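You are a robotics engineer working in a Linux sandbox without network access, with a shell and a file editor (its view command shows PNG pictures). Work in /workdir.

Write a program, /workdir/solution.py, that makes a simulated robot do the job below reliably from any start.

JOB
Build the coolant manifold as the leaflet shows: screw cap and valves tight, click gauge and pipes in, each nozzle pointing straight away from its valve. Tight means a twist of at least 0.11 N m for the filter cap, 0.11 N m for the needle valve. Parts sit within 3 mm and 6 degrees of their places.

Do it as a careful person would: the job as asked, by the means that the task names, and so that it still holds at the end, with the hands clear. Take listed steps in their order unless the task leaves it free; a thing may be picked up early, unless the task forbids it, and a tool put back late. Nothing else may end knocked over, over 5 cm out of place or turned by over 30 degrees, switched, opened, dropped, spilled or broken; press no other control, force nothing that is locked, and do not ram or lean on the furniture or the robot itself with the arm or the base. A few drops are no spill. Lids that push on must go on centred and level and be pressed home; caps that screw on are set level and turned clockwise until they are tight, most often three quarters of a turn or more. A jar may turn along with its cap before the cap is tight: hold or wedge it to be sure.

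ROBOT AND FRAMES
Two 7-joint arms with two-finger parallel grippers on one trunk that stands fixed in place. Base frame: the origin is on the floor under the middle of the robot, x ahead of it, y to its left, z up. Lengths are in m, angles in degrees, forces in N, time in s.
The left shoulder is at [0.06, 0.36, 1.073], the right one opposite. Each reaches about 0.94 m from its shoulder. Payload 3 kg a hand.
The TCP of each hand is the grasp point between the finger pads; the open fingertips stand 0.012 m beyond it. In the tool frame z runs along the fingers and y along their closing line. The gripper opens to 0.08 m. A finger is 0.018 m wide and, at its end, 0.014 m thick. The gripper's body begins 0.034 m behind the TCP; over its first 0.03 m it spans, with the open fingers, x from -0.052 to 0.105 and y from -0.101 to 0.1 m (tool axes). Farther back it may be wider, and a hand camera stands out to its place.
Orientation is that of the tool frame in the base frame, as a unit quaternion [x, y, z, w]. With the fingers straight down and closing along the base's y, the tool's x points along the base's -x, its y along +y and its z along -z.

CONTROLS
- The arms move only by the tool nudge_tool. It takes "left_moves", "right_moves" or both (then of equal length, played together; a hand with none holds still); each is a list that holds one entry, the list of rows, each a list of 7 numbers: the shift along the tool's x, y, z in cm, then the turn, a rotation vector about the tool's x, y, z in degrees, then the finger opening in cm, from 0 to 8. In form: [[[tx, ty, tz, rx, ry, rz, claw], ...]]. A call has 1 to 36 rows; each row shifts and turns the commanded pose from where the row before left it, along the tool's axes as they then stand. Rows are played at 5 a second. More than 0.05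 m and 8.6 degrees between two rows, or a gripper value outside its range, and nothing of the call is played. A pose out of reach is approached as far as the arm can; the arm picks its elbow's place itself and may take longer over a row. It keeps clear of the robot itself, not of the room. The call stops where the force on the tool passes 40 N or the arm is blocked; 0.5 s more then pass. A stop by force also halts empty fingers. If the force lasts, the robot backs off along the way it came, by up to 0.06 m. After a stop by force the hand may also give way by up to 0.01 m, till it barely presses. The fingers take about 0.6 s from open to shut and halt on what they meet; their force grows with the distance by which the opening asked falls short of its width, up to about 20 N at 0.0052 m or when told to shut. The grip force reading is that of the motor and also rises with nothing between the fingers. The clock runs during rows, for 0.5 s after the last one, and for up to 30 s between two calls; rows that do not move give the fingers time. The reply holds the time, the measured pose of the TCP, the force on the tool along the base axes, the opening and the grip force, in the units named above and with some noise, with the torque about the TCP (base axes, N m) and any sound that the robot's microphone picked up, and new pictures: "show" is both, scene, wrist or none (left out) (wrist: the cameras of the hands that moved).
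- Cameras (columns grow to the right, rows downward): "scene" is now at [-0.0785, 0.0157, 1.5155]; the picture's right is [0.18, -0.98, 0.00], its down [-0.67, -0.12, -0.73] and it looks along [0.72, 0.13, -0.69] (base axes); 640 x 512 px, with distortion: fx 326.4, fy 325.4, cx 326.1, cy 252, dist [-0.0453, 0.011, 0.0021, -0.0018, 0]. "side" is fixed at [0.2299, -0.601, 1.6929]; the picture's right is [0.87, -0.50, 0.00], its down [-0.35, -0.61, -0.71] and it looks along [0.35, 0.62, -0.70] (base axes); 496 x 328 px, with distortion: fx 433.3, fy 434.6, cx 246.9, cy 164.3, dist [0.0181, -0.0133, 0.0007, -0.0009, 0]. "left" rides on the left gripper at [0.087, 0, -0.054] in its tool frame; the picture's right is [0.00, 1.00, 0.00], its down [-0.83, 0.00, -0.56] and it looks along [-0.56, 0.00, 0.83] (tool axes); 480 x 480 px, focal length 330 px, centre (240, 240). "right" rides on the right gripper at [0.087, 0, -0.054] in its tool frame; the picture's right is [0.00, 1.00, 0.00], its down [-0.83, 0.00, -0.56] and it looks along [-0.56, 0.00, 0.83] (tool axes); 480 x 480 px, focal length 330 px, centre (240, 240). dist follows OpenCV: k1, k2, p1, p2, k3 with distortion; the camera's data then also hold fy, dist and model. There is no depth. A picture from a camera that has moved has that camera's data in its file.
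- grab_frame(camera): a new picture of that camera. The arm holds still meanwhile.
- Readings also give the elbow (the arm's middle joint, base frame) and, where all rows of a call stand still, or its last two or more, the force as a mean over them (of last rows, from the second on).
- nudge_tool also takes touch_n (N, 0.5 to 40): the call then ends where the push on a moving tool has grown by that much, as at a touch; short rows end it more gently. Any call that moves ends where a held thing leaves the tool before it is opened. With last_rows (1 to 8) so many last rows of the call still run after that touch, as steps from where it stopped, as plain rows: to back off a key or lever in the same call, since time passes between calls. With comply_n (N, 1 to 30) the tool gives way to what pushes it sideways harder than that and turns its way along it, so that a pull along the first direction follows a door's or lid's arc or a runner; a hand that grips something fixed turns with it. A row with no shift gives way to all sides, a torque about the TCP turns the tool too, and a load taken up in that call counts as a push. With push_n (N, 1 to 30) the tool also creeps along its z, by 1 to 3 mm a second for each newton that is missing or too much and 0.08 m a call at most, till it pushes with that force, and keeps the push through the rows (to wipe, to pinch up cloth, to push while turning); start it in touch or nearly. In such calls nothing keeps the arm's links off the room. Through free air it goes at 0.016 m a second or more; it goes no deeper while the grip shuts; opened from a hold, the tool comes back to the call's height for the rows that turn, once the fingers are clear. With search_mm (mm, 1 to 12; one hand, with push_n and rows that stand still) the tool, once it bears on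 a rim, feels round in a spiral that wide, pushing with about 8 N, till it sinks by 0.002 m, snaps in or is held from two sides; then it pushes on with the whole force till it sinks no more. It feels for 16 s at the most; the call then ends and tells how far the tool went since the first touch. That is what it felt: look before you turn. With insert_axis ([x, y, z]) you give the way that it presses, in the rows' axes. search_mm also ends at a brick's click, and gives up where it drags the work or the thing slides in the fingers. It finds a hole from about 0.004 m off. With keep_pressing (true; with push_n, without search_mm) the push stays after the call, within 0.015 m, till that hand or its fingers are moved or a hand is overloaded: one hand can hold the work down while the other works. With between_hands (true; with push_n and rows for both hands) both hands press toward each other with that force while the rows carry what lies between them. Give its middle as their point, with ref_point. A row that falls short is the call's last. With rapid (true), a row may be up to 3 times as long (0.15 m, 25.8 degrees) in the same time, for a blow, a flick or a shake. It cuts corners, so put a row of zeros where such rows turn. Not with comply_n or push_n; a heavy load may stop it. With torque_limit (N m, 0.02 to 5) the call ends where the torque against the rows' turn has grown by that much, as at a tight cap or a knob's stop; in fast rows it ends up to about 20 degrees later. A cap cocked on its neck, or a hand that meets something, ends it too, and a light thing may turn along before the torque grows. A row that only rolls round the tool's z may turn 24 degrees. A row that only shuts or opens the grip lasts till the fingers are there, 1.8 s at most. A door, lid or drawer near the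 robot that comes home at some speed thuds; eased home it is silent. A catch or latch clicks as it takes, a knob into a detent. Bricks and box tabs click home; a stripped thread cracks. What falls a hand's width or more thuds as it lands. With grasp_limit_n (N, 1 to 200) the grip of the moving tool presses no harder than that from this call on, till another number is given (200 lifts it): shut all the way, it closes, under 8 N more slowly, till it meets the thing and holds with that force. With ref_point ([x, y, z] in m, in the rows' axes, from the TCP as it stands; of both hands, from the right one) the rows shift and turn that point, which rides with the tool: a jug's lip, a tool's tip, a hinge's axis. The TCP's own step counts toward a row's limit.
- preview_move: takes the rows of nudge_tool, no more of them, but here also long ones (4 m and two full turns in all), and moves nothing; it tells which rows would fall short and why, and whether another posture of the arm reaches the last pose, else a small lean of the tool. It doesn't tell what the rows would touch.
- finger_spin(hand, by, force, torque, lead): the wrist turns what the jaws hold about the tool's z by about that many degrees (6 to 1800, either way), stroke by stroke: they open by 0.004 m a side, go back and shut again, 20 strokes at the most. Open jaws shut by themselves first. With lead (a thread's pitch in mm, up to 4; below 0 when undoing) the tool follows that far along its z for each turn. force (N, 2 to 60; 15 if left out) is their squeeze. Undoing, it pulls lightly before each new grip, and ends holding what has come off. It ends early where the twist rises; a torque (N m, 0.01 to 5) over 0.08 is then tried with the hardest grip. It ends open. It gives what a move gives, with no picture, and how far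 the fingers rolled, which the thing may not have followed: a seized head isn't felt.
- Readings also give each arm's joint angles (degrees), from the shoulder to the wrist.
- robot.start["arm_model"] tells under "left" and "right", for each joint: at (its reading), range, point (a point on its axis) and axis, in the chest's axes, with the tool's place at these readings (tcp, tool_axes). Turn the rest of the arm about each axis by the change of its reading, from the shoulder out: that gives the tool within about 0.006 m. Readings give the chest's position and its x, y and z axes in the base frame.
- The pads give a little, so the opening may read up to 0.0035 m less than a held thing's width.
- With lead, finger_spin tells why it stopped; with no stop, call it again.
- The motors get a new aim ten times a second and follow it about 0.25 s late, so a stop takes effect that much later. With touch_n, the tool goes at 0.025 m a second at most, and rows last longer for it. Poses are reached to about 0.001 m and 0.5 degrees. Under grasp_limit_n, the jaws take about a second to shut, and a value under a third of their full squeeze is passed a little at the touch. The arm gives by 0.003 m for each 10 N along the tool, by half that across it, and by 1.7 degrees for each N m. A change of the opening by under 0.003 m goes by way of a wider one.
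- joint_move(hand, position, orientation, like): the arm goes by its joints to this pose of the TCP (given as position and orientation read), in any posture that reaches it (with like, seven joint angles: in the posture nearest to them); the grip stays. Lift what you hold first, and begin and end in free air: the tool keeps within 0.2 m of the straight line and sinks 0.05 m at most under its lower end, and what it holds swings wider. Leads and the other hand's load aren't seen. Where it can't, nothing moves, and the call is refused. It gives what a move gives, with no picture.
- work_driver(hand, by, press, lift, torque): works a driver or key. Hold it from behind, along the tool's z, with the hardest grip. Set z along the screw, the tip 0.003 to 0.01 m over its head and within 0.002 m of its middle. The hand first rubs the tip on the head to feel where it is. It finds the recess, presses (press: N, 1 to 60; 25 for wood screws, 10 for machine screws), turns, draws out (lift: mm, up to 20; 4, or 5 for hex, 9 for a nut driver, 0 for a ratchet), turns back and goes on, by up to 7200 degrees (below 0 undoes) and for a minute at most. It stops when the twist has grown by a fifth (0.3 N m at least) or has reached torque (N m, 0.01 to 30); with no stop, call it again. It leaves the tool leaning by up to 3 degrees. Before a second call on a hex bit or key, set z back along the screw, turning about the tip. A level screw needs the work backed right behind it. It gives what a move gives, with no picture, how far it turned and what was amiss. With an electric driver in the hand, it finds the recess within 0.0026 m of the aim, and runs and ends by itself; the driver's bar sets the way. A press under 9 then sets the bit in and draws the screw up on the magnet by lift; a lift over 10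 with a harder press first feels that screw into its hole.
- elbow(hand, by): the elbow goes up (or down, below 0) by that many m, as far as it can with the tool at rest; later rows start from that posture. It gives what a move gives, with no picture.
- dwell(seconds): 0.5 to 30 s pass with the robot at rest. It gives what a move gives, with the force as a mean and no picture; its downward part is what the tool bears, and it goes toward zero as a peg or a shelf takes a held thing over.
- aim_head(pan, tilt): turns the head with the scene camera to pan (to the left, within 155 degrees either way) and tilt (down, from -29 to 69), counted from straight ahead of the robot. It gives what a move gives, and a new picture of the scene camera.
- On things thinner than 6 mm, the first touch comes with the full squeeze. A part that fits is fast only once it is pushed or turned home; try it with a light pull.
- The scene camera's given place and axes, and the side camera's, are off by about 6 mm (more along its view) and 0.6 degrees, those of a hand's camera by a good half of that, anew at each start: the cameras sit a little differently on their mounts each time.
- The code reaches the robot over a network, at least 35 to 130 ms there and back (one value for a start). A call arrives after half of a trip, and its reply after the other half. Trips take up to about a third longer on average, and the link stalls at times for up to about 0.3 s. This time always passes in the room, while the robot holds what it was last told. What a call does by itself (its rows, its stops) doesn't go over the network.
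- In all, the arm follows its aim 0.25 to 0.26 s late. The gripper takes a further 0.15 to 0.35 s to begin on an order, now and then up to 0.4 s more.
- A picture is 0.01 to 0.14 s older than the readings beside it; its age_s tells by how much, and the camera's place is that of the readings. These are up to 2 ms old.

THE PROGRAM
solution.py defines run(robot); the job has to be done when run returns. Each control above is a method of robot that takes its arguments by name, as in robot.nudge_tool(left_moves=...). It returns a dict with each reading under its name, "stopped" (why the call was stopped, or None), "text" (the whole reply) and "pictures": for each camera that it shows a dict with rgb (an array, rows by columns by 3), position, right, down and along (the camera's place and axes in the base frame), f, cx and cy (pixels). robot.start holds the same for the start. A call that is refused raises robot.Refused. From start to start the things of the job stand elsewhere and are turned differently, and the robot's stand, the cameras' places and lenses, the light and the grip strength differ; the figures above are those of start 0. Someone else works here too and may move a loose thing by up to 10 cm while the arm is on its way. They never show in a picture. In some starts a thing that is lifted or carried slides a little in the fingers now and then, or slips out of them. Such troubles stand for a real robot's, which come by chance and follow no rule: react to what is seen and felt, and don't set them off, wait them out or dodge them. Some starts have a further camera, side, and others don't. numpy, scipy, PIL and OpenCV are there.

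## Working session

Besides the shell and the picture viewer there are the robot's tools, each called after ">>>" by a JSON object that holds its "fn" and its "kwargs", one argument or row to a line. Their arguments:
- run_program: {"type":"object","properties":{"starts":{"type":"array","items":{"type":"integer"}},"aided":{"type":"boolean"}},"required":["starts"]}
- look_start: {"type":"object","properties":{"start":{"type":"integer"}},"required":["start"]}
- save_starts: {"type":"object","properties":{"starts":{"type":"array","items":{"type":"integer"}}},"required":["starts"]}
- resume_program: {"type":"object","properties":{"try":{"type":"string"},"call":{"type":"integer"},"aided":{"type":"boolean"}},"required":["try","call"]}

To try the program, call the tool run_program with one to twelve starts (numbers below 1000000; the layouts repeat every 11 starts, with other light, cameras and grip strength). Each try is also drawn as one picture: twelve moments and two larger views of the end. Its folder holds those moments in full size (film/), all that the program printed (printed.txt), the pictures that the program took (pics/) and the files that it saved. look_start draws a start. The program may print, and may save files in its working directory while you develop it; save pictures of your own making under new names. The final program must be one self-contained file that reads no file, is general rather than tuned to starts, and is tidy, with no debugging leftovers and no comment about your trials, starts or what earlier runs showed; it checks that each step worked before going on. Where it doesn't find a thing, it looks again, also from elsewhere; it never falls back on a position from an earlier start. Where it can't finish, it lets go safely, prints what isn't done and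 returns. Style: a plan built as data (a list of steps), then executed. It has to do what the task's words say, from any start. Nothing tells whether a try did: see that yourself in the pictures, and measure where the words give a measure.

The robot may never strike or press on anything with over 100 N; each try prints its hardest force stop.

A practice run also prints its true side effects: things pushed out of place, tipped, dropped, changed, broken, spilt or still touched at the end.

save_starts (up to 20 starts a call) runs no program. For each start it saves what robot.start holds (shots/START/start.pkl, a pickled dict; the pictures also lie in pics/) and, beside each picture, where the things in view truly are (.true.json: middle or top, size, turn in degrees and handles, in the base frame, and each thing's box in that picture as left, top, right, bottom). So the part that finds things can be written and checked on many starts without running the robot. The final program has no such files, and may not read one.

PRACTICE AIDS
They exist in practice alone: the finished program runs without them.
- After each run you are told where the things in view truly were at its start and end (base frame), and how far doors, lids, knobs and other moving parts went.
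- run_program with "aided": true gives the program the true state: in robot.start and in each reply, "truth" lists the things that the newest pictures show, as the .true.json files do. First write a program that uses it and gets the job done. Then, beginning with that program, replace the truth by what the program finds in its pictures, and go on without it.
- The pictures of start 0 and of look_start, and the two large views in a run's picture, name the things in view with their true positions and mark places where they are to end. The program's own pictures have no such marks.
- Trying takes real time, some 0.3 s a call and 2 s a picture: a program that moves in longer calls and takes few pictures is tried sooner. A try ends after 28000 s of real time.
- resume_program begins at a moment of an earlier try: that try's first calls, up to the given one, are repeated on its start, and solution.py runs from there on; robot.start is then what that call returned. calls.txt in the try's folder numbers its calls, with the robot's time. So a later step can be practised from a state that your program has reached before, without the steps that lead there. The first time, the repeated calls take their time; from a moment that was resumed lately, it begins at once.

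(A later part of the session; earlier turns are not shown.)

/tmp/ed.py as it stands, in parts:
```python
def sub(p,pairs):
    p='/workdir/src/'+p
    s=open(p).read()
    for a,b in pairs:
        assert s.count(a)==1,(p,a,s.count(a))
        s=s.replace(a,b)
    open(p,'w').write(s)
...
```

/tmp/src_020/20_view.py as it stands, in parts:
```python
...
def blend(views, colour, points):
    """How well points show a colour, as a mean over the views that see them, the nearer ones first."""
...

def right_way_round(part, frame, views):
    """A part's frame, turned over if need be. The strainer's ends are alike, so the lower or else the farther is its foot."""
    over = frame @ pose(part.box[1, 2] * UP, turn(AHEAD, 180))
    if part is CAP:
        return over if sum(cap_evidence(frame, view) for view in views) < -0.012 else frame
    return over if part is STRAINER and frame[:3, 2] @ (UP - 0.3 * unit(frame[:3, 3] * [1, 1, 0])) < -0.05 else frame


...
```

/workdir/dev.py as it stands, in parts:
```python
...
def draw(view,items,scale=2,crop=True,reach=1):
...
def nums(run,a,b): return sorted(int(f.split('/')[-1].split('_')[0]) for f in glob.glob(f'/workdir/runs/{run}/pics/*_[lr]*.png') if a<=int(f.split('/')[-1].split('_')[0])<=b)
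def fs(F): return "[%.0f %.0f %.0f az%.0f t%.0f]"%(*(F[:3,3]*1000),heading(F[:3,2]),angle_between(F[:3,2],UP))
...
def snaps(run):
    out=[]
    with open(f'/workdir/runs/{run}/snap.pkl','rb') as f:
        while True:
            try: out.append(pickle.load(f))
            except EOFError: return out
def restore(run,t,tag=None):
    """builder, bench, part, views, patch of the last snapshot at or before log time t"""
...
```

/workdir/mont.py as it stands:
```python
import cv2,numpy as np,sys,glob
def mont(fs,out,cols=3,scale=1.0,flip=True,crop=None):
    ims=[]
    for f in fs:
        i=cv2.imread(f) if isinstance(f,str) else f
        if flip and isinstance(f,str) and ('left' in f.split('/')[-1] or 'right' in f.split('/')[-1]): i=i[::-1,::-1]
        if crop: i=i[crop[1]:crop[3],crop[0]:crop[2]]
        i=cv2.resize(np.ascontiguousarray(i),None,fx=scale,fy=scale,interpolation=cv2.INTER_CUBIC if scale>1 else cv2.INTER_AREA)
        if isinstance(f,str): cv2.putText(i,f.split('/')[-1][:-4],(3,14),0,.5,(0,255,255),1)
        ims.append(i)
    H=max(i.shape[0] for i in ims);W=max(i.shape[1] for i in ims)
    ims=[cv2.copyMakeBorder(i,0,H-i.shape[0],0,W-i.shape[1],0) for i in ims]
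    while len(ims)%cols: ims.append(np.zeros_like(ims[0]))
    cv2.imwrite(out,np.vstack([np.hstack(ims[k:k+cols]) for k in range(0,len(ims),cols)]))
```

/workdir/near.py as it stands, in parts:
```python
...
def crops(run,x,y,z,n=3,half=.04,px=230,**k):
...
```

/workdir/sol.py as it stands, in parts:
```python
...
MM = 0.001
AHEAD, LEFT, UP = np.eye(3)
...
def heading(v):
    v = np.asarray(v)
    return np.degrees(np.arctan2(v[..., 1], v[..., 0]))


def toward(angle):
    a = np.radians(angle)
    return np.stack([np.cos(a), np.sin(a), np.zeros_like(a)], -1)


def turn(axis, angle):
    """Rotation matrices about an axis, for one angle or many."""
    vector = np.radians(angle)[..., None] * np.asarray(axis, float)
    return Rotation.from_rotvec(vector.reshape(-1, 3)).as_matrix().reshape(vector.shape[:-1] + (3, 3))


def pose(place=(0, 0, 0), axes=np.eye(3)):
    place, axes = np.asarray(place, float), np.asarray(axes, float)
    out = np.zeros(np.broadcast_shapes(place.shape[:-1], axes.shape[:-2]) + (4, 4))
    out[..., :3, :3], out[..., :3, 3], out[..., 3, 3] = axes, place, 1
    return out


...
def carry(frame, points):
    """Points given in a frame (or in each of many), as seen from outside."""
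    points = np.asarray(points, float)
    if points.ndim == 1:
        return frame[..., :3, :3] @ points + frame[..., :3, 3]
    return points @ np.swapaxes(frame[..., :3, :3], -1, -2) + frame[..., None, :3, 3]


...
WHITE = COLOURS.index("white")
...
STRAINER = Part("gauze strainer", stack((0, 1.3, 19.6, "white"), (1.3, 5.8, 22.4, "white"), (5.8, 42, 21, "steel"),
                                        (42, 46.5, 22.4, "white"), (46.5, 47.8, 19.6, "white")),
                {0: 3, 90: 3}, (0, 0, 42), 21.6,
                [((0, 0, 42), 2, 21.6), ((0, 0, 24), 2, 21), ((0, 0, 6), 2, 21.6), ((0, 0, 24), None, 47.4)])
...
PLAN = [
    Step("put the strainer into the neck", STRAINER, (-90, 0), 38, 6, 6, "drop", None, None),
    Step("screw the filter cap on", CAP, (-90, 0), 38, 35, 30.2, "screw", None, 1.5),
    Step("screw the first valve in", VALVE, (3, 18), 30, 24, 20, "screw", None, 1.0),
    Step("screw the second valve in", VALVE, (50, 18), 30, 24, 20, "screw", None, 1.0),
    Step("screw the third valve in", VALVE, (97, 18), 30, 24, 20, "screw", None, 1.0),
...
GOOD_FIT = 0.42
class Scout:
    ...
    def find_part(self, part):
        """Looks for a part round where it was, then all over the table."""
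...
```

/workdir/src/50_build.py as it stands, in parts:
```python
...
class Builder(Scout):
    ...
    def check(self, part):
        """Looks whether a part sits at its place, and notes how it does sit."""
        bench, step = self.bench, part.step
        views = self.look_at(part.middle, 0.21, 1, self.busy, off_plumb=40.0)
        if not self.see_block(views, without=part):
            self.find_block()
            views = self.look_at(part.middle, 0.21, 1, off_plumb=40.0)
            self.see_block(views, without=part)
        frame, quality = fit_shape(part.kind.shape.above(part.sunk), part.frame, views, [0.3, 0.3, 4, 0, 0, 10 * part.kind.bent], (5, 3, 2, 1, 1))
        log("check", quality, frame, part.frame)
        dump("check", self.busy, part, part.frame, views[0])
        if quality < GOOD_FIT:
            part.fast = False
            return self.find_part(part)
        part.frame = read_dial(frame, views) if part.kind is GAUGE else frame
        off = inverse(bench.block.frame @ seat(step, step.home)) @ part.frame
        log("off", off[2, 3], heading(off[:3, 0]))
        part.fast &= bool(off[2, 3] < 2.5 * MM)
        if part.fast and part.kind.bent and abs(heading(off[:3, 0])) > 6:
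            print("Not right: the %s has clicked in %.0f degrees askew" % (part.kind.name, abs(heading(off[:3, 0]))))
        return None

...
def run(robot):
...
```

```bash
cd /workdir && cat dev.py | head -120; cat ev.py; cat hook.py; cat lg2.sh; cat near.py
```

```text
"""offline helpers"""
import sys,glob,json,time; sys.path.insert(0,'/workdir')
from geo import load
import sol
from sol import *
from mont import mont
class FArm:
    def __init__(s,side): s.side=side; s.mount=CAMERA_MOUNT.copy(); s.width=OPEN
def mk(f,arm=None,gap=None):
    p=load(f)
    if arm: arm.tool=View(p).given@inverse(CAMERA_MOUNT); arm.tool=arm.tool@pose(getattr(arm,'off',np.zeros(3)))
    v=View(p,arm); v.rgb=p['rgb']; v.name=f.split('/')[-1][:-4]
    if gap is not None: v.gap=gap
    return v
def truth(layout):
    things={}
    for f in glob.glob(f'/workdir/shots/{layout%11}/pics/*.true.json'):
        for t in json.load(open(f))['things']: things[(t['name'],tuple(t['centre']))]=t
    return list(things.values())
def draw(view,items,scale=2,crop=True,reach=1):
    im=cv2.resize(np.ascontiguousarray(view.rgb[:,:,::-1]),None,fx=scale,fy=scale,interpolation=cv2.INTER_CUBIC); A=[]
    im=np.clip((im/255.)**.75*255,0,255).astype(np.uint8)
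    for shape,frame in items:
        P,px,n,c=match_edges(shape,frame,view,reach*MM); q=view.project(carry(frame,P)); A.append(q)
        for a,b,w in zip(q,px,c):
            ok=w*np.exp(-(np.linalg.norm(a-b)/1.2)**2)>.5
            cv2.circle(im,tuple(np.int32((a+.5)*scale*4-2)),4,(0,255,0) if ok else (255,0,255),-1,cv2.LINE_AA,2)
    A=np.vstack(A)
    if crop and len(A):
        lo=np.maximum(A.min(0)-12,0)*scale; hi=(A.max(0)+12)*scale; im=im[int(lo[1]):int(hi[1]),int(lo[0]):int(hi[0])]
    return np.ascontiguousarray(im[::-1,::-1])
import pickle
class FakeRobot:
    def __init__(s,layout): s.start=pickle.load(open(f'/workdir/shots/{layout}/start.pkl','rb'))
def fake_bench(layout):
    rb=FakeRobot(layout); arms=[Arm(rb,k) for k in('left','right')]
    T,leaf=find_table(mk(f'/workdir/runs/008_start{layout+11}/pics/011_scene.png'))
    b=Bench(arms,T,leaf); TR=truth(layout); feet=[]
    for x in TR:
        c=np.array(x['centre']); F=pose([*c[:2],.74],turn(UP,x['yaw']))
        if 'block' in x['name']: b.block.frame=F@pose([.0155,0,0])
        elif x['name']=='valve holder': b.holders.append(Thing(VALVE_HOLDER,F))
        elif 'holder' not in x['name']:
            p=[p for p in b.parts if p.kind.name==x['name'] and p.frame is None][0]
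            if p.kind.bent: p.frame=F@pose([0,0,.006],turn(UP,-90))@pose([-.0235,0,0]); feet.append(p.frame[:3,3])
            elif x['tilt']>20:
                r=[r for r,k in p.kind.rests if abs(angle_between(r[:3,2],UP)-x['tilt'])<6][0]; az={3:-15,10:60}[layout] if c[1]>.4 else 200
                p.frame=pose([*c[:2],0],turn(UP,az+90))@shifted(r,-carry(r,p.kind.box.mean(0))*[1,1,0])
            else: p.frame=F
    feet=np.array(feet); d=feet[feet[:,1].argmax()]-feet[feet[:,1].argmin()]
    b.holders.append(Thing(PIPE_HOLDER,pose([*feet.mean(0)[:2],.74],turn(UP,heading(d)))))
    if len(b.holders)<2: b.holders.append(Thing(VALVE_HOLDER,pose([.765,-.245,.74],turn(UP,45))))
    return b
def plot(b,extra=[]):
    im=np.zeros((300,420,3),np.uint8); I=inverse(b.table)
    def dot(P,c):
        for x,y,_ in carry(I,P): cv2.circle(im,(int(210-y*333),int(130-x*333)),0,c,-1)
    dot(b.obstacles(),(200,200,200)); dot(carry(b.table,np.array([(x,y,0) for x in(-.35,.35) for y in np.arange(-.6,.6,.01)])),(0,100,0))
    for P,c in extra: dot(P,c)
    return im
def dumps(run):
    out=[]
    with open(f'{run}/dump.pkl','rb') as f:
        while True:
            try: out.append(pickle.load(f))
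            except EOFError: break
    views=[]
    for f in sorted(glob.glob(f'{run}/pics/*_left.png')+glob.glob(f'{run}/pics/*_right.png')):
        j=json.load(open(f[:-4]+'.json')); views.append((f,np.array(j['position'])))
    for d in out:
        c=d.get("given",d["tool"]@CAMERA_MOUNT)[:3,3]
        f=min(views,key=lambda v:np.linalg.norm(v[1]-c))[0] if 'n' not in d else views[d['n']+2][0]
        a=FArm(d['side']); a.mount=d['mount']; a.width=d['gap']; j=load(f); a.off=(inverse(View(j).given@inverse(CAMERA_MOUNT))@d['tool'])[:3,3]; d['file']=f; d['arm']=a
    return out
def dview(d): return mk(d['file'],d['arm'])
KINDS={k.name:k for k in (VALVE,GAUGE,STRAINER,CAP,SHORT,MIDDLE,TALL)}
_M={}
def mounts(run):
    if run not in _M:
        _M[run]={}
        with open(f'/workdir/runs/{run}/dump.pkl','rb') as f:
            while True:
                try: d=pickle.load(f); _M[run][d['side']]=d['mount']
                except EOFError: break
    return _M[run]
def vw(run,*ns,gap=None):
    out=[]
    for n in ns:
        f=[f for f in glob.glob(f'/workdir/runs/{run}/pics/{n:03d}_*.png')][0]; side=f[:-4].split('_')[-1]
        a=FArm(side); a.mount=mounts(run).get(side,CAMERA_MOUNT); out.append(mk(f,a,gap))
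    return out
def nums(run,a,b): return sorted(int(f.split('/')[-1].split('_')[0]) for f in glob.glob(f'/workdir/runs/{run}/pics/*_[lr]*.png') if a<=int(f.split('/')[-1].split('_')[0])<=b)
def fs(F): return "[%.0f %.0f %.0f az%.0f t%.0f]"%(*(F[:3,3]*1000),heading(F[:3,2]),angle_between(F[:3,2],UP))
def rebuild(layout,block,done,holder=None):
    """bench with the first `done` steps mounted; block=(x,y,yaw) in mm"""
    b=fake_bench(layout); b.unknown=.045; B=Builder.__new__(Builder); B.bench=b; B.tries=0
    b.block.frame=pose([block[0]*MM,block[1]*MM,.74],turn(UP,block[2]))
    for q in b.parts[6:]: q.sunk=.02
    for q,st in list(zip(b.parts,PLAN))[:done]: q.step=st; B.seat_part(q,st.home)
    return B,b
def lying(kind,x,y,z,yaw,t,side):
    r=[r for r,_ in kind.rests][side]; return pose([x*MM,y*MM,0],turn(UP,yaw))@r
def snaps(run):
    out=[]
    with open(f'/workdir/runs/{run}/snap.pkl','rb') as f:
        while True:
            try: out.append(pickle.load(f))
            except EOFError: return out
def restore(run,t,tag=None):
    """builder, bench, part, views, patch of the last snapshot at or before log time t"""
    d=[d for d in snaps(run) if d['t']<=t and tag in (None,d['tag'])][-1]; L=int(run.split('start')[1])%11
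    rb=FakeRobot(L); B=Builder.__new__(Builder); B.arms=[Arm(rb,k) for k in('left','right')]; B.tries=d['tries']; B.busy=None
    for a,(_,tool,j,m,missed,ok) in zip(B.arms,d['arms']): a.tool,a.joints,a.mount,a.missed=tool,j,m,missed
    b=B.bench=Bench([a for a,x in zip(B.arms,d['arms']) if x[5]],d['table'],d['leaflet']-.01*UP); b.unknown=.045; b.block.frame=d['block']
    b.holders=[Thing({'pipe holder':PIPE_HOLDER,'valve holder':VALVE_HOLDER}[h[0]],h[1]) for h in d['holders']]
    for p,(n,F,sunk,st,fast) in zip(b.parts,d['parts']):
        p.frame,p.sunk,p.fast=F,sunk,fast
        if st: st=Step(*st)._replace(part=p.kind); p.step=next((s for s in PLAN if s==st),st)
    p=b.parts[d['part']]; h=d['held']; B.held=h and Held(B.arms[h[0]=='right'],p,*h[1:]); V=[]
    fs_=glob.glob(f'/workdir/runs/{run}/pics/*_[lr]*.json'); pos=np.array([json.load(open(f))['position'] for f in fs_]) if d['views'] else 0
import sys,re
run,a=sys.argv[1],sys.argv[2]; n=int(sys.argv[3]) if len(sys.argv)>3 else 40; stop=sys.argv[4] if len(sys.argv)>4 else None
out=[];on=False;hops=0
for l in open(f'runs/{run}/log.txt'):
    on=on or re.search(a,l)
    if not on: continue
    t,s=l.strip().split(' ',1); s=s.strip()
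    s=re.sub(r' nozzle pipe|needle |pressure |gauze |filter |the ','',s); s=re.sub(r'(\d\d)\.\d+',r'\1',s); s=re.sub(r'(t\d)\.\d+',r'\1',s); s=re.sub(r'(y-?\d)\.\d+',r'\1',s); s=re.sub(r'(\d\.\d\d)\d+',r'\1',s)
    w=s.split()[0]
    if w=='hop': hops+=1; continue
    if w in('short','middle','tall','strainer','cap','gauge','valve'):
        if not s.endswith('None') and float(s.split()[1])>.42: continue
        if float(s.split()[1])<.42 and ' t0]' in s and s.endswith('None') and w in('short','middle','tall'): continue
        s=s[:s.index(']')+1]+('' if s.endswith('None') else ' lost')
    elif w=='SETBACK':
        if 'practice' in s: continue
        s='!'+re.sub(r'stopped in row \d+ \(\w+ hand\): ','',s[8:])[:60]
    elif w=='in': s+=' h%d'%hops; hops=0
    elif w=='grasp': s=' '.join(s.split()[:4])+(' S' if 'True' in s else ' w'+s.split()[-1])
    elif w=='carry': s=s[:s.index(']')+1]
    elif w=='check': s=' '.join(s.split()[:2])
    elif w=='DROPPED': s='DROP '+s.split(' ',1)[1]
    elif w not in('drag','pull','set','Done:','FAILED:','REFUSED','twisted'): continue
    out.append((t+':' if w in('grasp','DROPPED','drag','SETBACK') else '')+s)
    if len(out)>=n or (stop and re.search(stop,l)): break
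print(' | '.join(out))


# ---- DEV ONLY: drop practice
import random as _random
class Dropper(Builder):
    def __init__(self, robot):
        super().__init__(robot); self.rng = _random.Random(int(abs(robot.start["left_force"][0]) * 1e3 + np.asarray(robot.start["pictures"]["scene"]["rgb"]).sum()))
        self.to_drop = [SHORT, MIDDLE, TALL]
    def travel(self, arm, goal, without=()):
        held = self.held
        if held and held.thing.kind in self.to_drop:
            self.to_drop.remove(held.thing.kind)
            way = self.bench.low_route(arm, arm.tool, goal, self.bench.obstacles(held.thing), held)
            if way:
                rows = arm.rows(way, 0.02); k = self.rng.randint(3, max(3, min(20, len(rows) - 2)))
                rows = rows[:k + 2]
                for r in rows[max(0, k - 2):]: r[6] = float(min(8, arm.width * 100 + 0.5))
                arm.opening = min(OPEN, arm.width + 0.005)
                arm.play(rows + arm.still(4))
                log("DROPPED", held.thing.kind.name, k, len(way), arm.tool @ held.frame)
                raise Setback("practice drop")
        super().travel(arm, goal, without)
def run(robot):
    import builtins; globals()["print"] = lambda *a: builtins.print(*a) if "setback" not in a[0] else None
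    builder = Dropper(robot)
    if builder.persist(builder.survey):
        for step in PLAN:
            ok = builder.persist(lambda: builder.advance(step))
            log(("Done: " if ok else "FAILED: ") + step.title)
            if not ok:
                print("FAILED", step.title)
                builder.withdraw()
    builder.withdraw()
# lg2.sh RUN_START from n : n condensed lines from a pattern on
grep -v " go joints\|go swing\|elbow\|ELBOW\| block 0\.\| feel None\| go [lr]\|calibrate\| noblock" runs/$1/log.txt | sed -n "/$2/,\$p" | head -${3:-30} | sed 's/; the commanded pose.*//; s/stopped in row/row/; s/needle //; s/ nozzle pipe//; s/pressure //; s/\([0-9][0-9]\)\.[0-9] /\1 /g; s/the //g; s/row [0-9]* ([lr][a-z]*//' | cut -c1-${4:-110}
import sys,glob,json,numpy as np
from mont import mont
def near(run,x,y,z=None,n=1,after=0,before=9999,side=None):
    out=[]
    for f in sorted(glob.glob(f'runs/{run}/pics/*_left.json')+glob.glob(f'runs/{run}/pics/*_right.json')):
        k=int(f.split('/')[-1].split('_')[0])
        if not after<=k<=before: continue
        j=json.load(open(f)); p=np.array(j['position']); a=np.array(j['along']); t=np.array([x,y,z or 760])/1000-p
        d=np.linalg.norm(t); ang=np.degrees(np.arccos(t@a/d))
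        if ang<30: out.append((d,k,f[:-5]+'.png'))
    return [f for d,k,f in sorted(out)[:n]]
import cv2
from geo import load,proj
def crops(run,x,y,z,n=3,half=.04,px=230,**k):
    out=[]
    for f in near(run,x,y,z,n,**k):
        p=load(f); P=np.array([x,y,z])/1000; c=proj(p,P); r=half*330/((P-p['position'])@p['along'])
        M=np.array([[-2*r/px,0,c[0]+r],[0,-2*r/px,c[1]+r]])
        im=cv2.warpAffine(np.ascontiguousarray(p['rgb'][:,:,::-1]),M,(px,px),flags=cv2.INTER_CUBIC|cv2.WARP_INVERSE_MAP)
        im=np.clip((im/255.)**.75*255,0,255).astype(np.uint8)
        cv2.putText(im,run[-2:]+' '+f.split('/')[-1][:-4],(2,12),0,.4,(0,255,255)); out.append(im)
    return out
```

```bash
cd /workdir && cat src/15_shapes.py | sed -n 95,185p; cat src/10_arm.py | sed -n 1,195p
```

```text
def pipe_shape(height):
    """A stem with a collar, a bend toward x, and the nozzle."""
    arm, bend = height - 5.6, 18.0
    arc = [(bend * (1 - math.cos(a)), 0, arm - bend * (1 - math.sin(a))) for a in np.linspace(0, math.pi / 2, 6)]
    way = [(0, 0, 30.5)] + arc + [(38, 0, arm)]
    nozzle = ((38, 43.5, 11.2), (43.5, 50, 7), (50, 53.5, 5.4))
    return (PIPE_FOOT + Shape([rod(a, b, 7.5, "copper") for a, b in zip(way, way[1:])])
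            + Shape([rod((a, 0, arm), (b, 0, arm), diameter, "brass") for a, b, diameter in nozzle]))


def hole_marks(place, diameter):
    spokes = toward(np.arange(0, 360, 15.0))
    return Shape(marks=np.hstack([place + spokes * diameter / 2, spokes]))


def plate_marks(size):
    rows = []
    for across, along in ((0, 1), (1, 0)):
        for spot in np.arange(-size[along] / 2 + 8 * MM, size[along] / 2 - 6 * MM, 6 * MM):
            for side in (-1, 1):
                normal = np.eye(3)[across] * side
                rows.append([*(normal * size[across] / 2 + np.eye(3)[along] * spot + UP * size[2]), *-normal])
    return Shape(marks=rows)


class Part:
    """A kind of part. Its frame lies at the middle of its foot, z up its axis.

    rests tells for each tilt at which it can rest on the table which of its rods catches the eye.
    grip is the point where the pads take it as it stands, and width is the opening that then reads (in mm).
    holds is for when it doesn't stand, the best first: a point, the axis that runs through the pads there
    (None for a hold on its two ends), and the width.
    """

    def __init__(self, name, shape, rests, grip, width, holds):
        self.name, self.shape, self.grip, self.width = name, shape, np.multiply(grip, MM), width * MM
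        self.holds = [(np.multiply(point, MM), axis, across * MM) for point, axis, across in holds]
        self.points = shape.skin()
        self.box = np.array([self.points.min(0), self.points.max(0)])
        self.bent = "pipe" in name
        self.rests = [(self.tilted(tilt), key) for tilt, key in rests.items()]

    def tilted(self, tilt):
        """Its frame when it touches the table at a tilt."""
        return pose([0, 0, TABLE_Z - (self.points @ turn(AHEAD, tilt)[2]).min()], turn(AHEAD, tilt))


class Plate:
    """A kind of flat, bright thing. Its frame lies on the table under its middle."""

    def __init__(self, name, size, on_top=Shape(), beside=Shape()):
        self.name, self.size = name, np.array(size) * MM
        self.shape = plate_marks(self.size) + on_top
        xs, ys = (np.linspace(-half, half, int(half / (4 * MM))) for half in self.size[:2] / 2)
        top = np.stack(np.meshgrid(xs, ys, self.size[2:]), -1).reshape(-1, 3)
        self.fittings = (on_top + beside).skin()
        self.points = np.vstack([top, plate_marks(self.size * [1, 1, 0.5]).marks[:, :3], self.fittings])
        self.box = np.array([self.points.min(0) * [1, 1, 0], self.points.max(0)])


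VALVE = Part("needle valve", stack((0, 11, 9.6, "brass"), (11, 19.2, 16.8, "brass"), (19.2, 23.8, 7, "steel"),
                                   (23.8, 35.9, 21.4, "red"), (35.9, 36.8, 18.8, "red")),
             {0: 3, 82: 3, 180: 3}, (0, 0, 27.5), 20.1,
             [((0, 0, 27.5), 2, 20.1), ((0, 0, 11), 2, 15.6), ((0, 0, 18.4), None, 36.3)])
GAUGE = Part("pressure gauge", stack((0, 1.7, 5, "brass"), (1.7, 13.5, 6.6, "brass"), (13.5, 35, 15.4, "brass"),
                                     (35, 50.6, 39.8, "steel"), (50.6, 51.9, 38.4, "white")),
             {0: 4, 64: 2, 90: 2, 180: 2}, (0, 0, 42.5), 39.2,
             [((0, 0, 42.5), 2, 39.2), ((0, 0, 20), 2, 14.4), ((0, 0, 26), None, 50)])
STRAINER = Part("gauze strainer", stack((0, 1.3, 19.6, "white"), (1.3, 5.8, 22.4, "white"), (5.8, 42, 21, "steel"),
                                        (42, 46.5, 22.4, "white"), (46.5, 47.8, 19.6, "white")),
                {0: 3, 90: 3}, (0, 0, 42), 21.6,
                [((0, 0, 42), 2, 21.6), ((0, 0, 24), 2, 21), ((0, 0, 6), 2, 21.6), ((0, 0, 24), None, 47.4)])
CAP = Part("filter cap", stack((0, 7, 38.6, "blue"), (7, 29.6, 39.6, "blue"), (29.6, 31.6, 35, "blue")),
           {0: 1, 90: 1}, (0, 0, 16), 37.6, [((0, 0, 16), 2, 37.6), ((0, 0, 5), 2, 37.6), ((0, 0, 16), None, 31.2)])
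SHORT, MIDDLE, TALL = (Part(name + " nozzle pipe", pipe_shape(height), {93: 1, -93: 1}, (4, 0, height - 13), 7.2,
                            [((0, 0, z), 2, 7.2) for z in [*range(height - 29, 40, -14), 8]]
                            + [((0, 0, 25.5), 2, 12.4), ((26, 0, height - 5.6), 0, 7.2), ((43, 0, height - 5.6), 0, 10.2)])
                       for name, height in (("short", 76), ("middle", 100), ("tall", 126)))

BLOCK_BALANCE = -2.0
BLOCK = Plate("manifold block", (230, 64, 30), Shape([rod((-90, 0, 30), (-90, 0, 37.5), 29, "brass")]),
              Shape([rod((-115, 0, 15), (-146, 0, 15), 15, "brass")]))
PIPE_HOLDER = Plate("pipe holder", (170, 70, 27))
VALVE_HOLDER = Plate("valve holder", (200, 60, 20))
HOLES = {(x, y): hole_marks(np.array([x, y, 29.3]) * MM, 10.5 * MM if y > 0 else 8.6 * MM)
         for x, y in [(-40, 0)] + [(x, y) for x in (3, 50, 97) for y in (18, -18)]}


DIAL_GREEN, DIAL_RED = 64.0, -25.0


# ---------------------------------------------------------------- the arms

CAMERA_MOUNT = pose([0.087, 0, -0.054], np.array([[0, -0.8264, -0.5631], [1, 0, 0], [0, -0.5631, 0.8264]]))
OPEN = 80 * MM


class Kinematics:
    """Tells which poses an arm reaches with its elbow up, and how easily."""

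    def __init__(self, start, side):
        model = start["arm_model"][side]
        chest = pose(start["chest position"], np.array(start["chest axes"]).T)
        self.rest = np.array(model["at"], float)
        self.limits = np.array(model["range"], float)
        self.points = carry(chest, model["point"])
        self.axes = unit(model["axis"]) @ chest[:3, :3].T
        u, _, v = np.linalg.svd(np.array(model["tool_axes"]).T)
        self.tool = chest @ pose(model["tcp"], u @ v)
        self.shoulder = self.points[0]
        self.roll_sign = np.sign(self.axes[6, 2])

    def bearing(self, place):
        return heading(place - self.shoulder)

    def forward(self, joints):
        frame = pose(np.zeros((len(joints), 3)))
        points, axes = [], []
        for point, axis, change in zip(self.points, self.axes, (joints - self.rest).T):
            points.append(carry(frame, point))
            axes.append(frame[:, :3, :3] @ axis)
            spin = turn(axis, change)
            frame = frame @ pose(point - spin @ point, spin)
        return frame @ self.tool, np.stack(points, 1), np.stack(axes, 1)

    def roll(self, yaw, place):
        """The yaw with the whole turns that the wrist's range asks for."""
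        middle = self.bearing(place) + self.roll_sign * self.limits[6].mean()
        return middle + wrap(yaw - middle)

    def solve(self, goals):
        """Joint angles for each goal, and whether they reach it."""
        place = goals[:, :3, 3]
        bearing = self.bearing(place)
        level = swing(goals[:, :3, 2], -UP) @ goals[:, :3, :3]
        joints = np.tile([0.0, 30.0, 0.0, 100.0, 0.0, 50.0, 0.0], (len(goals), 1))
        joints[:, 0] = bearing * np.sign(self.axes[0, 2])
        joints[:, 6] = self.roll_sign * (self.roll(heading(-level[:, :, 0]), place) - bearing)
        ease = np.array([1.0, 1.0, 0.3, 1.0, 1.0, 1.0, 1.0])
        for _ in range(25):
            joints = np.clip(joints, self.limits[:, 0] + 3, self.limits[:, 1] - 3)
            tool, points, axes = self.forward(joints)
            twist = Rotation.from_matrix(goals[:, :3, :3] @ np.swapaxes(tool[:, :3, :3], 1, 2)).as_rotvec()
            miss = np.concatenate([place - tool[:, :3, 3], 0.3 * twist], 1)
            jac = np.concatenate([np.cross(axes, tool[:, None, :3, 3] - points), 0.3 * axes], 2)
            weighted = jac * ease[:, None]
            step = weighted @ np.linalg.solve(np.swapaxes(jac, 1, 2) @ weighted + 2e-4 * np.eye(6), miss[..., None])
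            step = np.degrees(step[..., 0])
            joints = joints + step / np.maximum(1, np.abs(step).max(1, keepdims=True) / 20)
        return joints, np.linalg.norm(miss, axis=1) < 1 * MM, points

    def strain(self, goals, room_needed=6.0):
        """0 for an easy pose, about 1 near a limit or with the elbow over the shoulder, infinite out of reach."""
        goals = np.asarray(goals).reshape(-1, 4, 4)
        strain = np.full(len(goals), np.inf)
        off_wrist = goals[:, :3, 3] - 0.207 * goals[:, :3, 2] - self.shoulder
        near = np.flatnonzero(np.linalg.norm(off_wrist, axis=1) < 0.81)
        if len(near):
            joints, reached, points = self.solve(goals[near])
            room = np.minimum(joints - self.limits[:, 0], self.limits[:, 1] - joints)
            stretch = np.linalg.norm(points[:, 4] - self.shoulder, axis=1)
            cost = (np.clip(1 - room / 30, 0, 1) ** 2).sum(1) + np.clip((stretch - 0.66) / 0.05, 0, None) ** 2
            cost += (joints[:, 2] / 90) ** 2 + (joints[:, 4] / 90) ** 2 + 1.5 * ramp(joints[:, 1], 14, 2) ** 2
            strain[near] = np.where(reached & (stretch < 0.711) & (room.min(1) > room_needed), cost, np.inf)
        return strain


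class Arm:
    """Moves one hand and keeps track of its readings."""

    def __init__(self, robot, side):
        self.robot, self.side = robot, side
        self.model = Kinematics(robot.start, side)
        self.mount = CAMERA_MOUNT.copy()
        self.opening = OPEN
        self.heard = ""
        self.missed = []
        self.note(robot.start)

    def note(self, reply):
        side = self.side
        self.reply = reply
        self.tool = pose(reply[side + "_position"], Rotation.from_quat(reply[side + "_orientation"]).as_matrix())
        self.width, self.joints = reply[side + "_width"], np.array(reply[side + "_joint angles"])
        self.force = np.array(reply.get(side + "_mean force", reply[side + "_force"]))
        self.heard += " " + str(reply.get("heard", ""))
        return reply

    def shape(self):
        """The arm's links, thick enough to cover them in a picture."""
        joints = self.model.forward(self.joints[None])[1][0]
        points = np.array([joints[0] - 0.33 * UP, *joints[[0, 2, 3, 4, 6]], self.tool[:3, 3]]) / MM
        return Shape([rod(start, end, 190, "white") for start, end in zip(points, points[1:])])

    def play(self, rows, **options):
        """Plays rows; returns why they were stopped, or None."""
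        for first in range(0, len(rows), 36):
            reply = self.note(self.robot.nudge_tool(**{self.side + "_moves": [rows[first:first + 36]]}, **options))
            if reply["stopped"]:
                return reply["stopped"]
            if self.side + " hand out of reach" in reply["text"]:
                log("REACH", self.joints.round(), self.model.solve(self.tool[None])[0][0].round(), reply["text"].split("out of reach")[1][:200])
                self.missed.append(self.tool)
                return "out of reach"
        return None

    def still(self, count):
        return [[0.0] * 6 + [float(self.opening * 100)] for _ in range(count)]

    def between(self, start, goal, step, twist=8.0):
        """Poses on the straight way to the goal, rolling the way round that the wrist allows."""
        (lean0, yaw0), (lean1, yaw1) = split_axes(start), split_axes(goal)
        roll = self.model.roll(yaw1, goal[:3, 3]) - self.model.roll(yaw0, start[:3, 3])
        if abs(wrap(roll)) < 12:
            roll = wrap(roll)
        span = math.hypot(np.degrees(np.linalg.norm(lean1 - lean0)), roll)
        count = max(1, math.ceil(np.linalg.norm(goal[:3, 3] - start[:3, 3]) / step), math.ceil(span * 1.15 / twist))
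        share = np.arange(1, count + 1)[:, None] / count
        axes = Rotation.from_rotvec(lean0 + share * (lean1 - lean0)).as_matrix() @ hand_axes(yaw0 + share[:, 0] * roll)
        return pose(start[:3, 3] + share * (goal[:3, 3] - start[:3, 3]), axes)

    def rows(self, way, step, twist=8.0):
        rows, last = [], self.tool
        for goal in way:
            for point in self.between(last, goal, step, twist):
                change = inverse(last) @ point
                spin = np.degrees(Rotation.from_matrix(change[:3, :3]).as_rotvec())
                rows.append([float(v) for v in (*change[:3, 3] * 100, *spin, self.opening * 100)])
                last = point
        return rows

    def move(self, *way, step=0.035, twist=8.0, **options):
        """Goes through the poses in turn and comes to rest."""
        stopped = self.play(self.rows(way, step, twist) + self.still(2), **options)
        if stopped:
            raise Setback("the %s arm stopped: %s" % (self.side, stopped))

    def settle(self, goal, within=0.6 * MM, tries=6):
        """Corrects the pose until it reads right."""
        for _ in range(tries):
            miss = goal[:3, 3] - self.tool[:3, 3]
            twist = np.degrees(Rotation.from_matrix(goal[:3, :3].T @ self.tool[:3, :3]).magnitude())
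            if np.linalg.norm(miss * [1, 1, 0.6]) < within and twist < 0.8:
                return
            self.move(goal, step=0.01)

    def aloft(self, goal, distance):
        """An upright pose high above the table, on the way out to a goal."""
        place = self.model.shoulder + distance * toward(self.model.bearing(goal[:3, 3]))
        return pose(place * [1, 1, 0] + 1.03 * UP, hand_axes(split_axes(goal)[1]))

    def twist(self, goal):
        """How far the elbow has swung out of its usual place, where that takes reach from a goal."""
        return abs(self.joints[2]) if self.model.solve(goal[None])[0][0, 1] > 12 else 0.0

    def raise_elbow(self):
        self.note(self.robot.elbow(hand=self.side, by=0.15))
        log("ELBOW", self.joints.round(), self.reply["stopped"], self.reply["t"])

    def swing_to(self, goal):
        """Goes through free air by the joints, into the usual posture; where that is refused, in a straight line."""
        try:
            self.note(self.robot.joint_move(hand=self.side, position=goal[:3, 3].tolist(),
                                            orientation=Rotation.from_matrix(goal[:3, :3]).as_quat().tolist(),
                                            like=self.model.solve(goal[None])[0][0].tolist()))
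        except self.robot.Refused as why:
            log("REFUSED", why)
            self.move(goal)
        log("   go swing", self.joints.round(), self.reply["stopped"], self.reply["t"])

    def doubt(self, tools):
        """A cost for poses like those at which the arm has fallen short."""
        def cost(off):
            distance = np.linalg.norm(off[:, :3, 3] * [1, 1, 0.4], axis=1)
            return 1.5 * (distance < 0.01) + 4.0 * (distance < 0.025) * (np.abs(off[:, :3, :3]).max((1, 2)) < 0.3)
        return sum(cost(tools - miss) for miss in self.missed)

    def grip(self, opening):
        self.opening = min(opening, OPEN)
        self.play(self.still(2))
        return self.width

    def look(self):
        return View(self.robot.grab_frame(camera=self.side)["pictures"][self.side], self)
```

```bash
cd /workdir && cat > /tmp/e1.py <<'E'
exec(open('/tmp/ed.py').read())
sub('20_view.py',[('''def right_way_round(''','''def strainer_shows(frame, views):
    """Whether the strainer's white top is there. Down in the neck it has too few edges for a fit."""
    top = toward(np.arange(0, 360, 15.0))[:, None] * np.array([[2], [5], [7.5]]) * MM + STRAINER.box[1, 2] * UP
    return np.percentile(blend(views, WHITE, carry(frame, top)), 25) > 0.45


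def right_way_round(''')])
sub('50_build.py',[('''        if quality < GOOD_FIT:
            part.fast = False
            return self.find_part(part)
''','''        if not (strainer_shows(part.frame, views) if part.kind is STRAINER else quality > 0.28):
            return self.find_part(part)
        frame = frame if quality > GOOD_FIT else part.frame
'''),('''        if part.fast and part.kind.bent and abs(''','''        if part.fast and part.kind.bent and step in PLAN and abs(''')])
E
cat /tmp/ed.py; python /tmp/e1.py && sh build.sh
python - <<'E'
from near import *
import numpy as np,cv2
from dev import *
for run,t in(('020_start77',1900),('020_start84',1800)):
    B,b,p,V,patch=restore(run,t,'take')
    print(run,p.kind.name,fs(p.frame),fs(p.frame@pose(axes=turn(LEFT,90))),[ (h.kind.name,fs(h.frame),heading(h.frame[:3,0])) for h in b.holders],[(q.kind.name,fs(q.frame),heading(q.frame[:3,0])) for q in b.parts[6:] if q.frame is not None])
    m=p.middle*1000
    ims=crops(run,*m,3,.11,300,after=max(nums(run,0,9999))-25)
    if run.endswith('77'): A=ims
cv2.imwrite('/tmp/a.png',np.vstack([np.hstack(A),np.hstack(ims)]))
E
```

```text
def sub(p,pairs):
    p='/workdir/src/'+p
    s=open(p).read()
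    for a,b in pairs:
        assert s.count(a)==1,(p,a,s.count(a))
        s=s.replace(a,b)
    open(p,'w').write(s)
def cut(p,a,b,new):
    p='/workdir/src/'+p
    s=open(p).read(); i=s.index(a); j=s.index(b,i+1) if b else len(s); open(p,'w').write(s[:i]+new+s[j:])
020_start77 short nozzle pipe [789 -157 774 az48 t89] [789 -157 774 az-41 t131] [('valve holder', '[715 411 740 az0 t0]', np.float64(90.16484163153939)), ('pipe holder', '[810 -161 740 az0 t0]', np.float64(100.94915926370174))] [('short nozzle pipe', '[789 -157 774 az48 t89]', np.float64(-41.1691700016962)), ('middle nozzle pipe', '[822 -215 747 az42 t0]', np.float64(26.298702965245955)), ('tall nozzle pipe', '[801 -107 746 az109 t0]', np.float64(11.10901541526001))]
020_start84 short nozzle pipe [771 -165 774 az6 t89] [771 -165 774 az-84 t130] [('valve holder', '[765 410 740 az0 t0]', np.float64(89.97819928278645)), ('pipe holder', '[782 -177 740 az0 t0]', np.float64(53.560650289688404))] [('short nozzle pipe', '[771 -165 774 az6 t89]', np.float64(-83.50893828856114)), ('middle nozzle pipe', '[750 -221 747 az4 t0]', np.float64(-21.367101521744775)), ('tall nozzle pipe', '[815 -133 746 az-27 t0]', np.float64(-37.216680202824655))]Traceback (most recent call last):
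  File "<stdin>", line 10, in <module>
    return _nx.concatenate(arrs, 1, dtype=dtype, casting=casting)
           ~~~~~~~~~~~~~~~^^^^^^^^^^^^^^^^^^^^^^^^^^^^^^^^^^^^^^^
ValueError: need at least one array to concatenate
```

View /tmp/a.png

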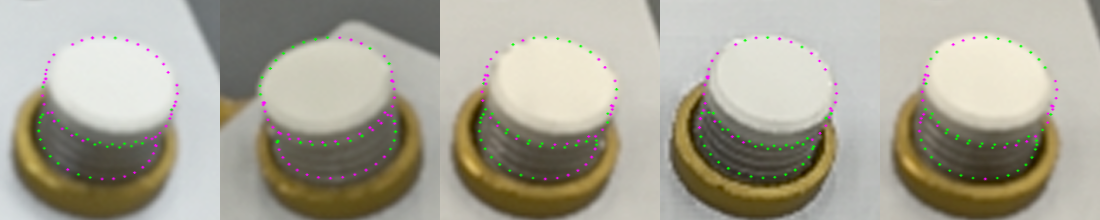

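```bash
cd /workdir && python - <<'E'
from near import *
import numpy as np,cv2
from dev import *
rows=[]
for run,t in(('020_start77',1900),('020_start84',1800)):
    B,b,p,V,patch=restore(run,t,'take')
    F=[d for d in snaps(run) if d['t']<=t and d['tag']=='find'][-1]
    B2,b2,p2,V,patch=restore(run,t,'find')
    print([v.name for v in V])
    rows.append(np.hstack([cv2.resize(draw(v,[(p.kind.shape,p.frame)],2,False)[200:760,200:760],(330,330)) for v in V[:3]]))
cv2.imwrite('/tmp/a.png',np.vstack(rows))
E
```

```text
['475_right', '477_right', '481_right']
['416_right', '419_right', '422_right']
```

View /tmp/a.png

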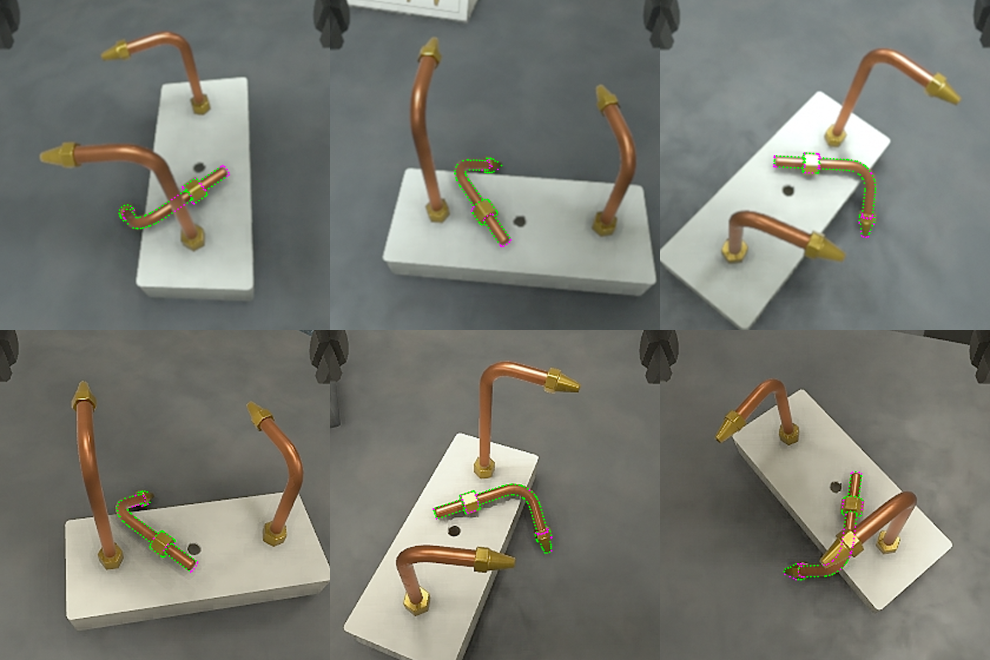

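```bash
cd /workdir && sed -n 1,110p src/00_head.py | grep -n "^def \|^class \|^[A-Z_, ]* =" ; cat t10.py; cat src/05_debug.py
```

```text
17:MM = 0.001
18:AHEAD, LEFT, UP = np.eye(3)
19:TABLE_Z = 0.74
20:TABLE_SIZE = (0.70, 1.20)
23:class Setback(Exception):
29:def unit(v):
34:def wrap(angle):
38:def ramp(value, low, high):
42:def heading(v):
47:def toward(angle):
52:def turn(axis, angle):
58:def pose(place=(0, 0, 0), axes=np.eye(3)):
65:def inverse(frame):
70:def carry(frame, points):
78:def shifted(frame, shift):
82:def raised(frame, height):
86:def combinations(*values):
90:def angle_between(a, b):
94:def swing(a, b):
99:def hand_axes(yaw, lean=0.0, lean_to=None):
105:def split_axes(axes):
# offline: chains of grasps for dropped parts
from t9 import *
def settle(p):
    F=p.frame; k=p.kind; t=angle_between(F[:3,2],UP)
    if t<20 and not k.bent: p.frame=pose(F[:3,3]*[1,1,0]+TABLE_Z*UP); return
    rests=[r for r,_ in k.rests if abs(r[2,2])<.6]
    if k.bent: rest=min(rests,key=lambda r:-r[2,1]*F[2,1])
    else: rest=rests[0]
    c=carry(F,k.box.mean(0)); R=shifted(rest,-carry(rest,k.box.mean(0))*[1,1,0])
    p.frame=pose(c*[1,1,0],turn(UP,heading(F[:3,2])-heading(rest[:3,2])))@R
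def chain(b,p,s):
    B=Builder.__new__(Builder); B.bench=b; out=[]
    for _ in range(6):
        g=B.choose_grasp(p,s)
        if not g: return out+['NONE']
        o='%s%d'%(g.arm.side[0],lean_of(g.tool))+('' if g.tool[2,0]<=1e-3 else 'hi')
        held=Held(g.arm,p,g.frame,g.width,g.sure)
        start=shifted(g.tool,(p.sunk+.015)*UP)
        def way(T):
            pts=b.obstacles(p); t=time.time(); w=b.low_route(g.arm,start,T,pts,held)
            if w: return '~%d/%d/%.0fs'%(lowest(np.array(w)@g.frame,p.kind.box).max()/MM,len(w),time.time()-t)
            return '~R' if b.route(g.arm,start,T,g.width,pts,held) else '~NOWAY'
        for anyf in (False,True) if g.sure or s.facing is None else (True,):
            fr=b.seat_frames(s,anyf); c=b.put_costs(g.arm,p,g.frame,g.width,fr)
            if np.isfinite(c.min()): break
        if np.isfinite(c.min()):
            F=fr[c.argmin()]; T=F@inverse(g.frame); p.step=None
            out.append(o+'>seat%d%s'%(lean_of(T),'' if T[2,0]<=1e-3 else 'hi')+way(shifted(T,((74 if p.kind is CAP else 20+s.rim)-s.home)*MM*UP)))
            if not anyf: return out
            p.step=stopover(s); B.seat_part(p,s.rest,heading((inverse(b.block.frame)@F)[:3,0])); continue
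        p.step=None; p.sunk=0
        for fr in b.standing_frames(p,s,g.arm):
            c=b.put_costs(g.arm,p,g.frame,g.width,fr)
            if np.isfinite(c.min()): F=fr[c.argmin()]; break
        else: F=b.lying_frame(held,s)
        if F is None: return out+[o+'>NOPLACE']
        out.append(o+'>table(t%d)'%angle_between(F[:3,2],UP)+way(shifted(F,.02*UP)@inverse(g.frame)))
        p.frame=F; settle(p)
    return out+['LOOP']
GOAL={0:(.65,.03,90),1:(.64,.03,90),2:(.66,.02,90),3:(.68,.105,-137),4:(.61,-.02,91),6:(.69,.16,105),8:(.62,.1,75),9:(.62,.05,90),10:(.61,-.02,91)}
def case(seed,ks):
    r=np.random.default_rng(seed); L=r.choice(list(GOAL)); b=copy.deepcopy(BS[L]); b.unknown=.045
    K={k.name:k for k in (*KINDS.values(),BLOCK,PIPE_HOLDER,VALVE_HOLDER)}
    for t in b.parts+b.holders+[b.block]: t.kind=K[t.kind.name]
    k=int(r.choice(ks)); s=PLAN[k]; p=b.parts[k]; B=Builder.__new__(Builder); B.bench=b
    x,y,a=GOAL[L]; b.block.frame=pose([x,y,.74],turn(UP,a))
    for q in b.parts[6:]: q.sunk=.02
    for q,st in list(zip(b.parts,PLAN))[:k]: q.step=st; B.seat_part(q,st.home)
    src=p.frame[:3,3]; p.sunk=0
    for _ in range(999):
        rests=[x[0] for x in p.kind.rests if x[0][2,2]<.9]+[p.kind.tilted(180)]*(p.kind is CAP); rest=rests[r.integers(len(rests))]; c=src+(b.block.frame[:3,3]-src)*r.uniform(0,.6)+r.normal(0,.05,3)
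        p.frame=pose(c*[1,1,0],turn(UP,r.uniform(0,360)))@shifted(rest,-carry(rest,p.kind.box.mean(0))*[1,1,0])
        P=carry(p.frame,p.kind.points)
        if b.table_margin(P).min()>0 and box_gap(pose(P[::3]),PLUMB,b.obstacles(p)).min()>.002: break
    p.frame=right_way_round(p.kind,p.frame,[])
    return L,b,p,s,c,P
if __name__=='__main__':
  for seed in range(int(sys.argv[1]),int(sys.argv[2])):
    L,b,p,s,c,P=case(seed,eval(sys.argv[3]))
    t=time.time(); gap=box_gap(pose(P[::3]),PLUMB,b.obstacles(p)).min()
    print(seed,'L%d'%L,p.kind.name[:6],'t%d'%angle_between(p.frame[:3,2],UP),c[:2].round(2),'foot->%d'%heading(-p.frame[:3,2]),'gap%d'%(gap/MM),*chain(b,p,s),'t%.0f'%(time.time()-t),flush=True)
import pickle as _pickle, time as _time
_T0 = _time.time()
def log(*items):
    out = []
    for i in items:
        if isinstance(i, np.ndarray) and i.shape == (4, 4):
            out.append("[%.1f %.1f %.1f y%.1f t%.1f]" % (*(i[:3, 3] * 1000), heading(i[:3, 0]), angle_between(i[:3, 2], UP)))
        elif isinstance(i, (float, np.floating)): out.append("%.3g" % i)
        elif isinstance(i, np.ndarray): out.append(str(i.round(4).tolist()))
        else: out.append(" ".join(str(i).split()))
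    with open("log.txt", "a") as f: f.write("%4d %s\n" % (_time.time() - _T0, " ".join(out)))
def dump(tag, arm, part, frame, view):
    with open("dump.pkl", "ab") as f:
        _pickle.dump(dict(tag=tag, side=arm.side, kind=part.kind.name, frame=frame, tool=view.tool, given=view.given, mount=arm.mount, gap=view.gap, sunk=part.sunk), f)


def snap(tag, B, part, views=(), patch=None):
    b = B.bench; h = B.held
    th = lambda t: (t.kind.name, t.frame, t.sunk, t.step and tuple(t.step._replace(part=None)), t.fast)
    with open("snap.pkl", "ab") as f:
        _pickle.dump(dict(tag=tag, t=int(_time.time() - _T0), part=b.parts.index(part), table=b.table, leaflet=b.leaflet[b.leaflet[:, 2] < 0.751], block=b.block.frame, holders=[th(t) for t in b.holders],
                          parts=[th(t) for t in b.parts], arms=[(a.side, a.tool, a.joints, a.mount, a.missed, a in b.arms) for a in B.arms], tries=B.tries,
                          held=h and (h.arm.side, h.frame, h.width, h.sure), views=[(v.arm.side, v.given, v.tool, v.gap) for v in views],
                          patch=patch and (patch.frame, patch.places.shape)), f)
```

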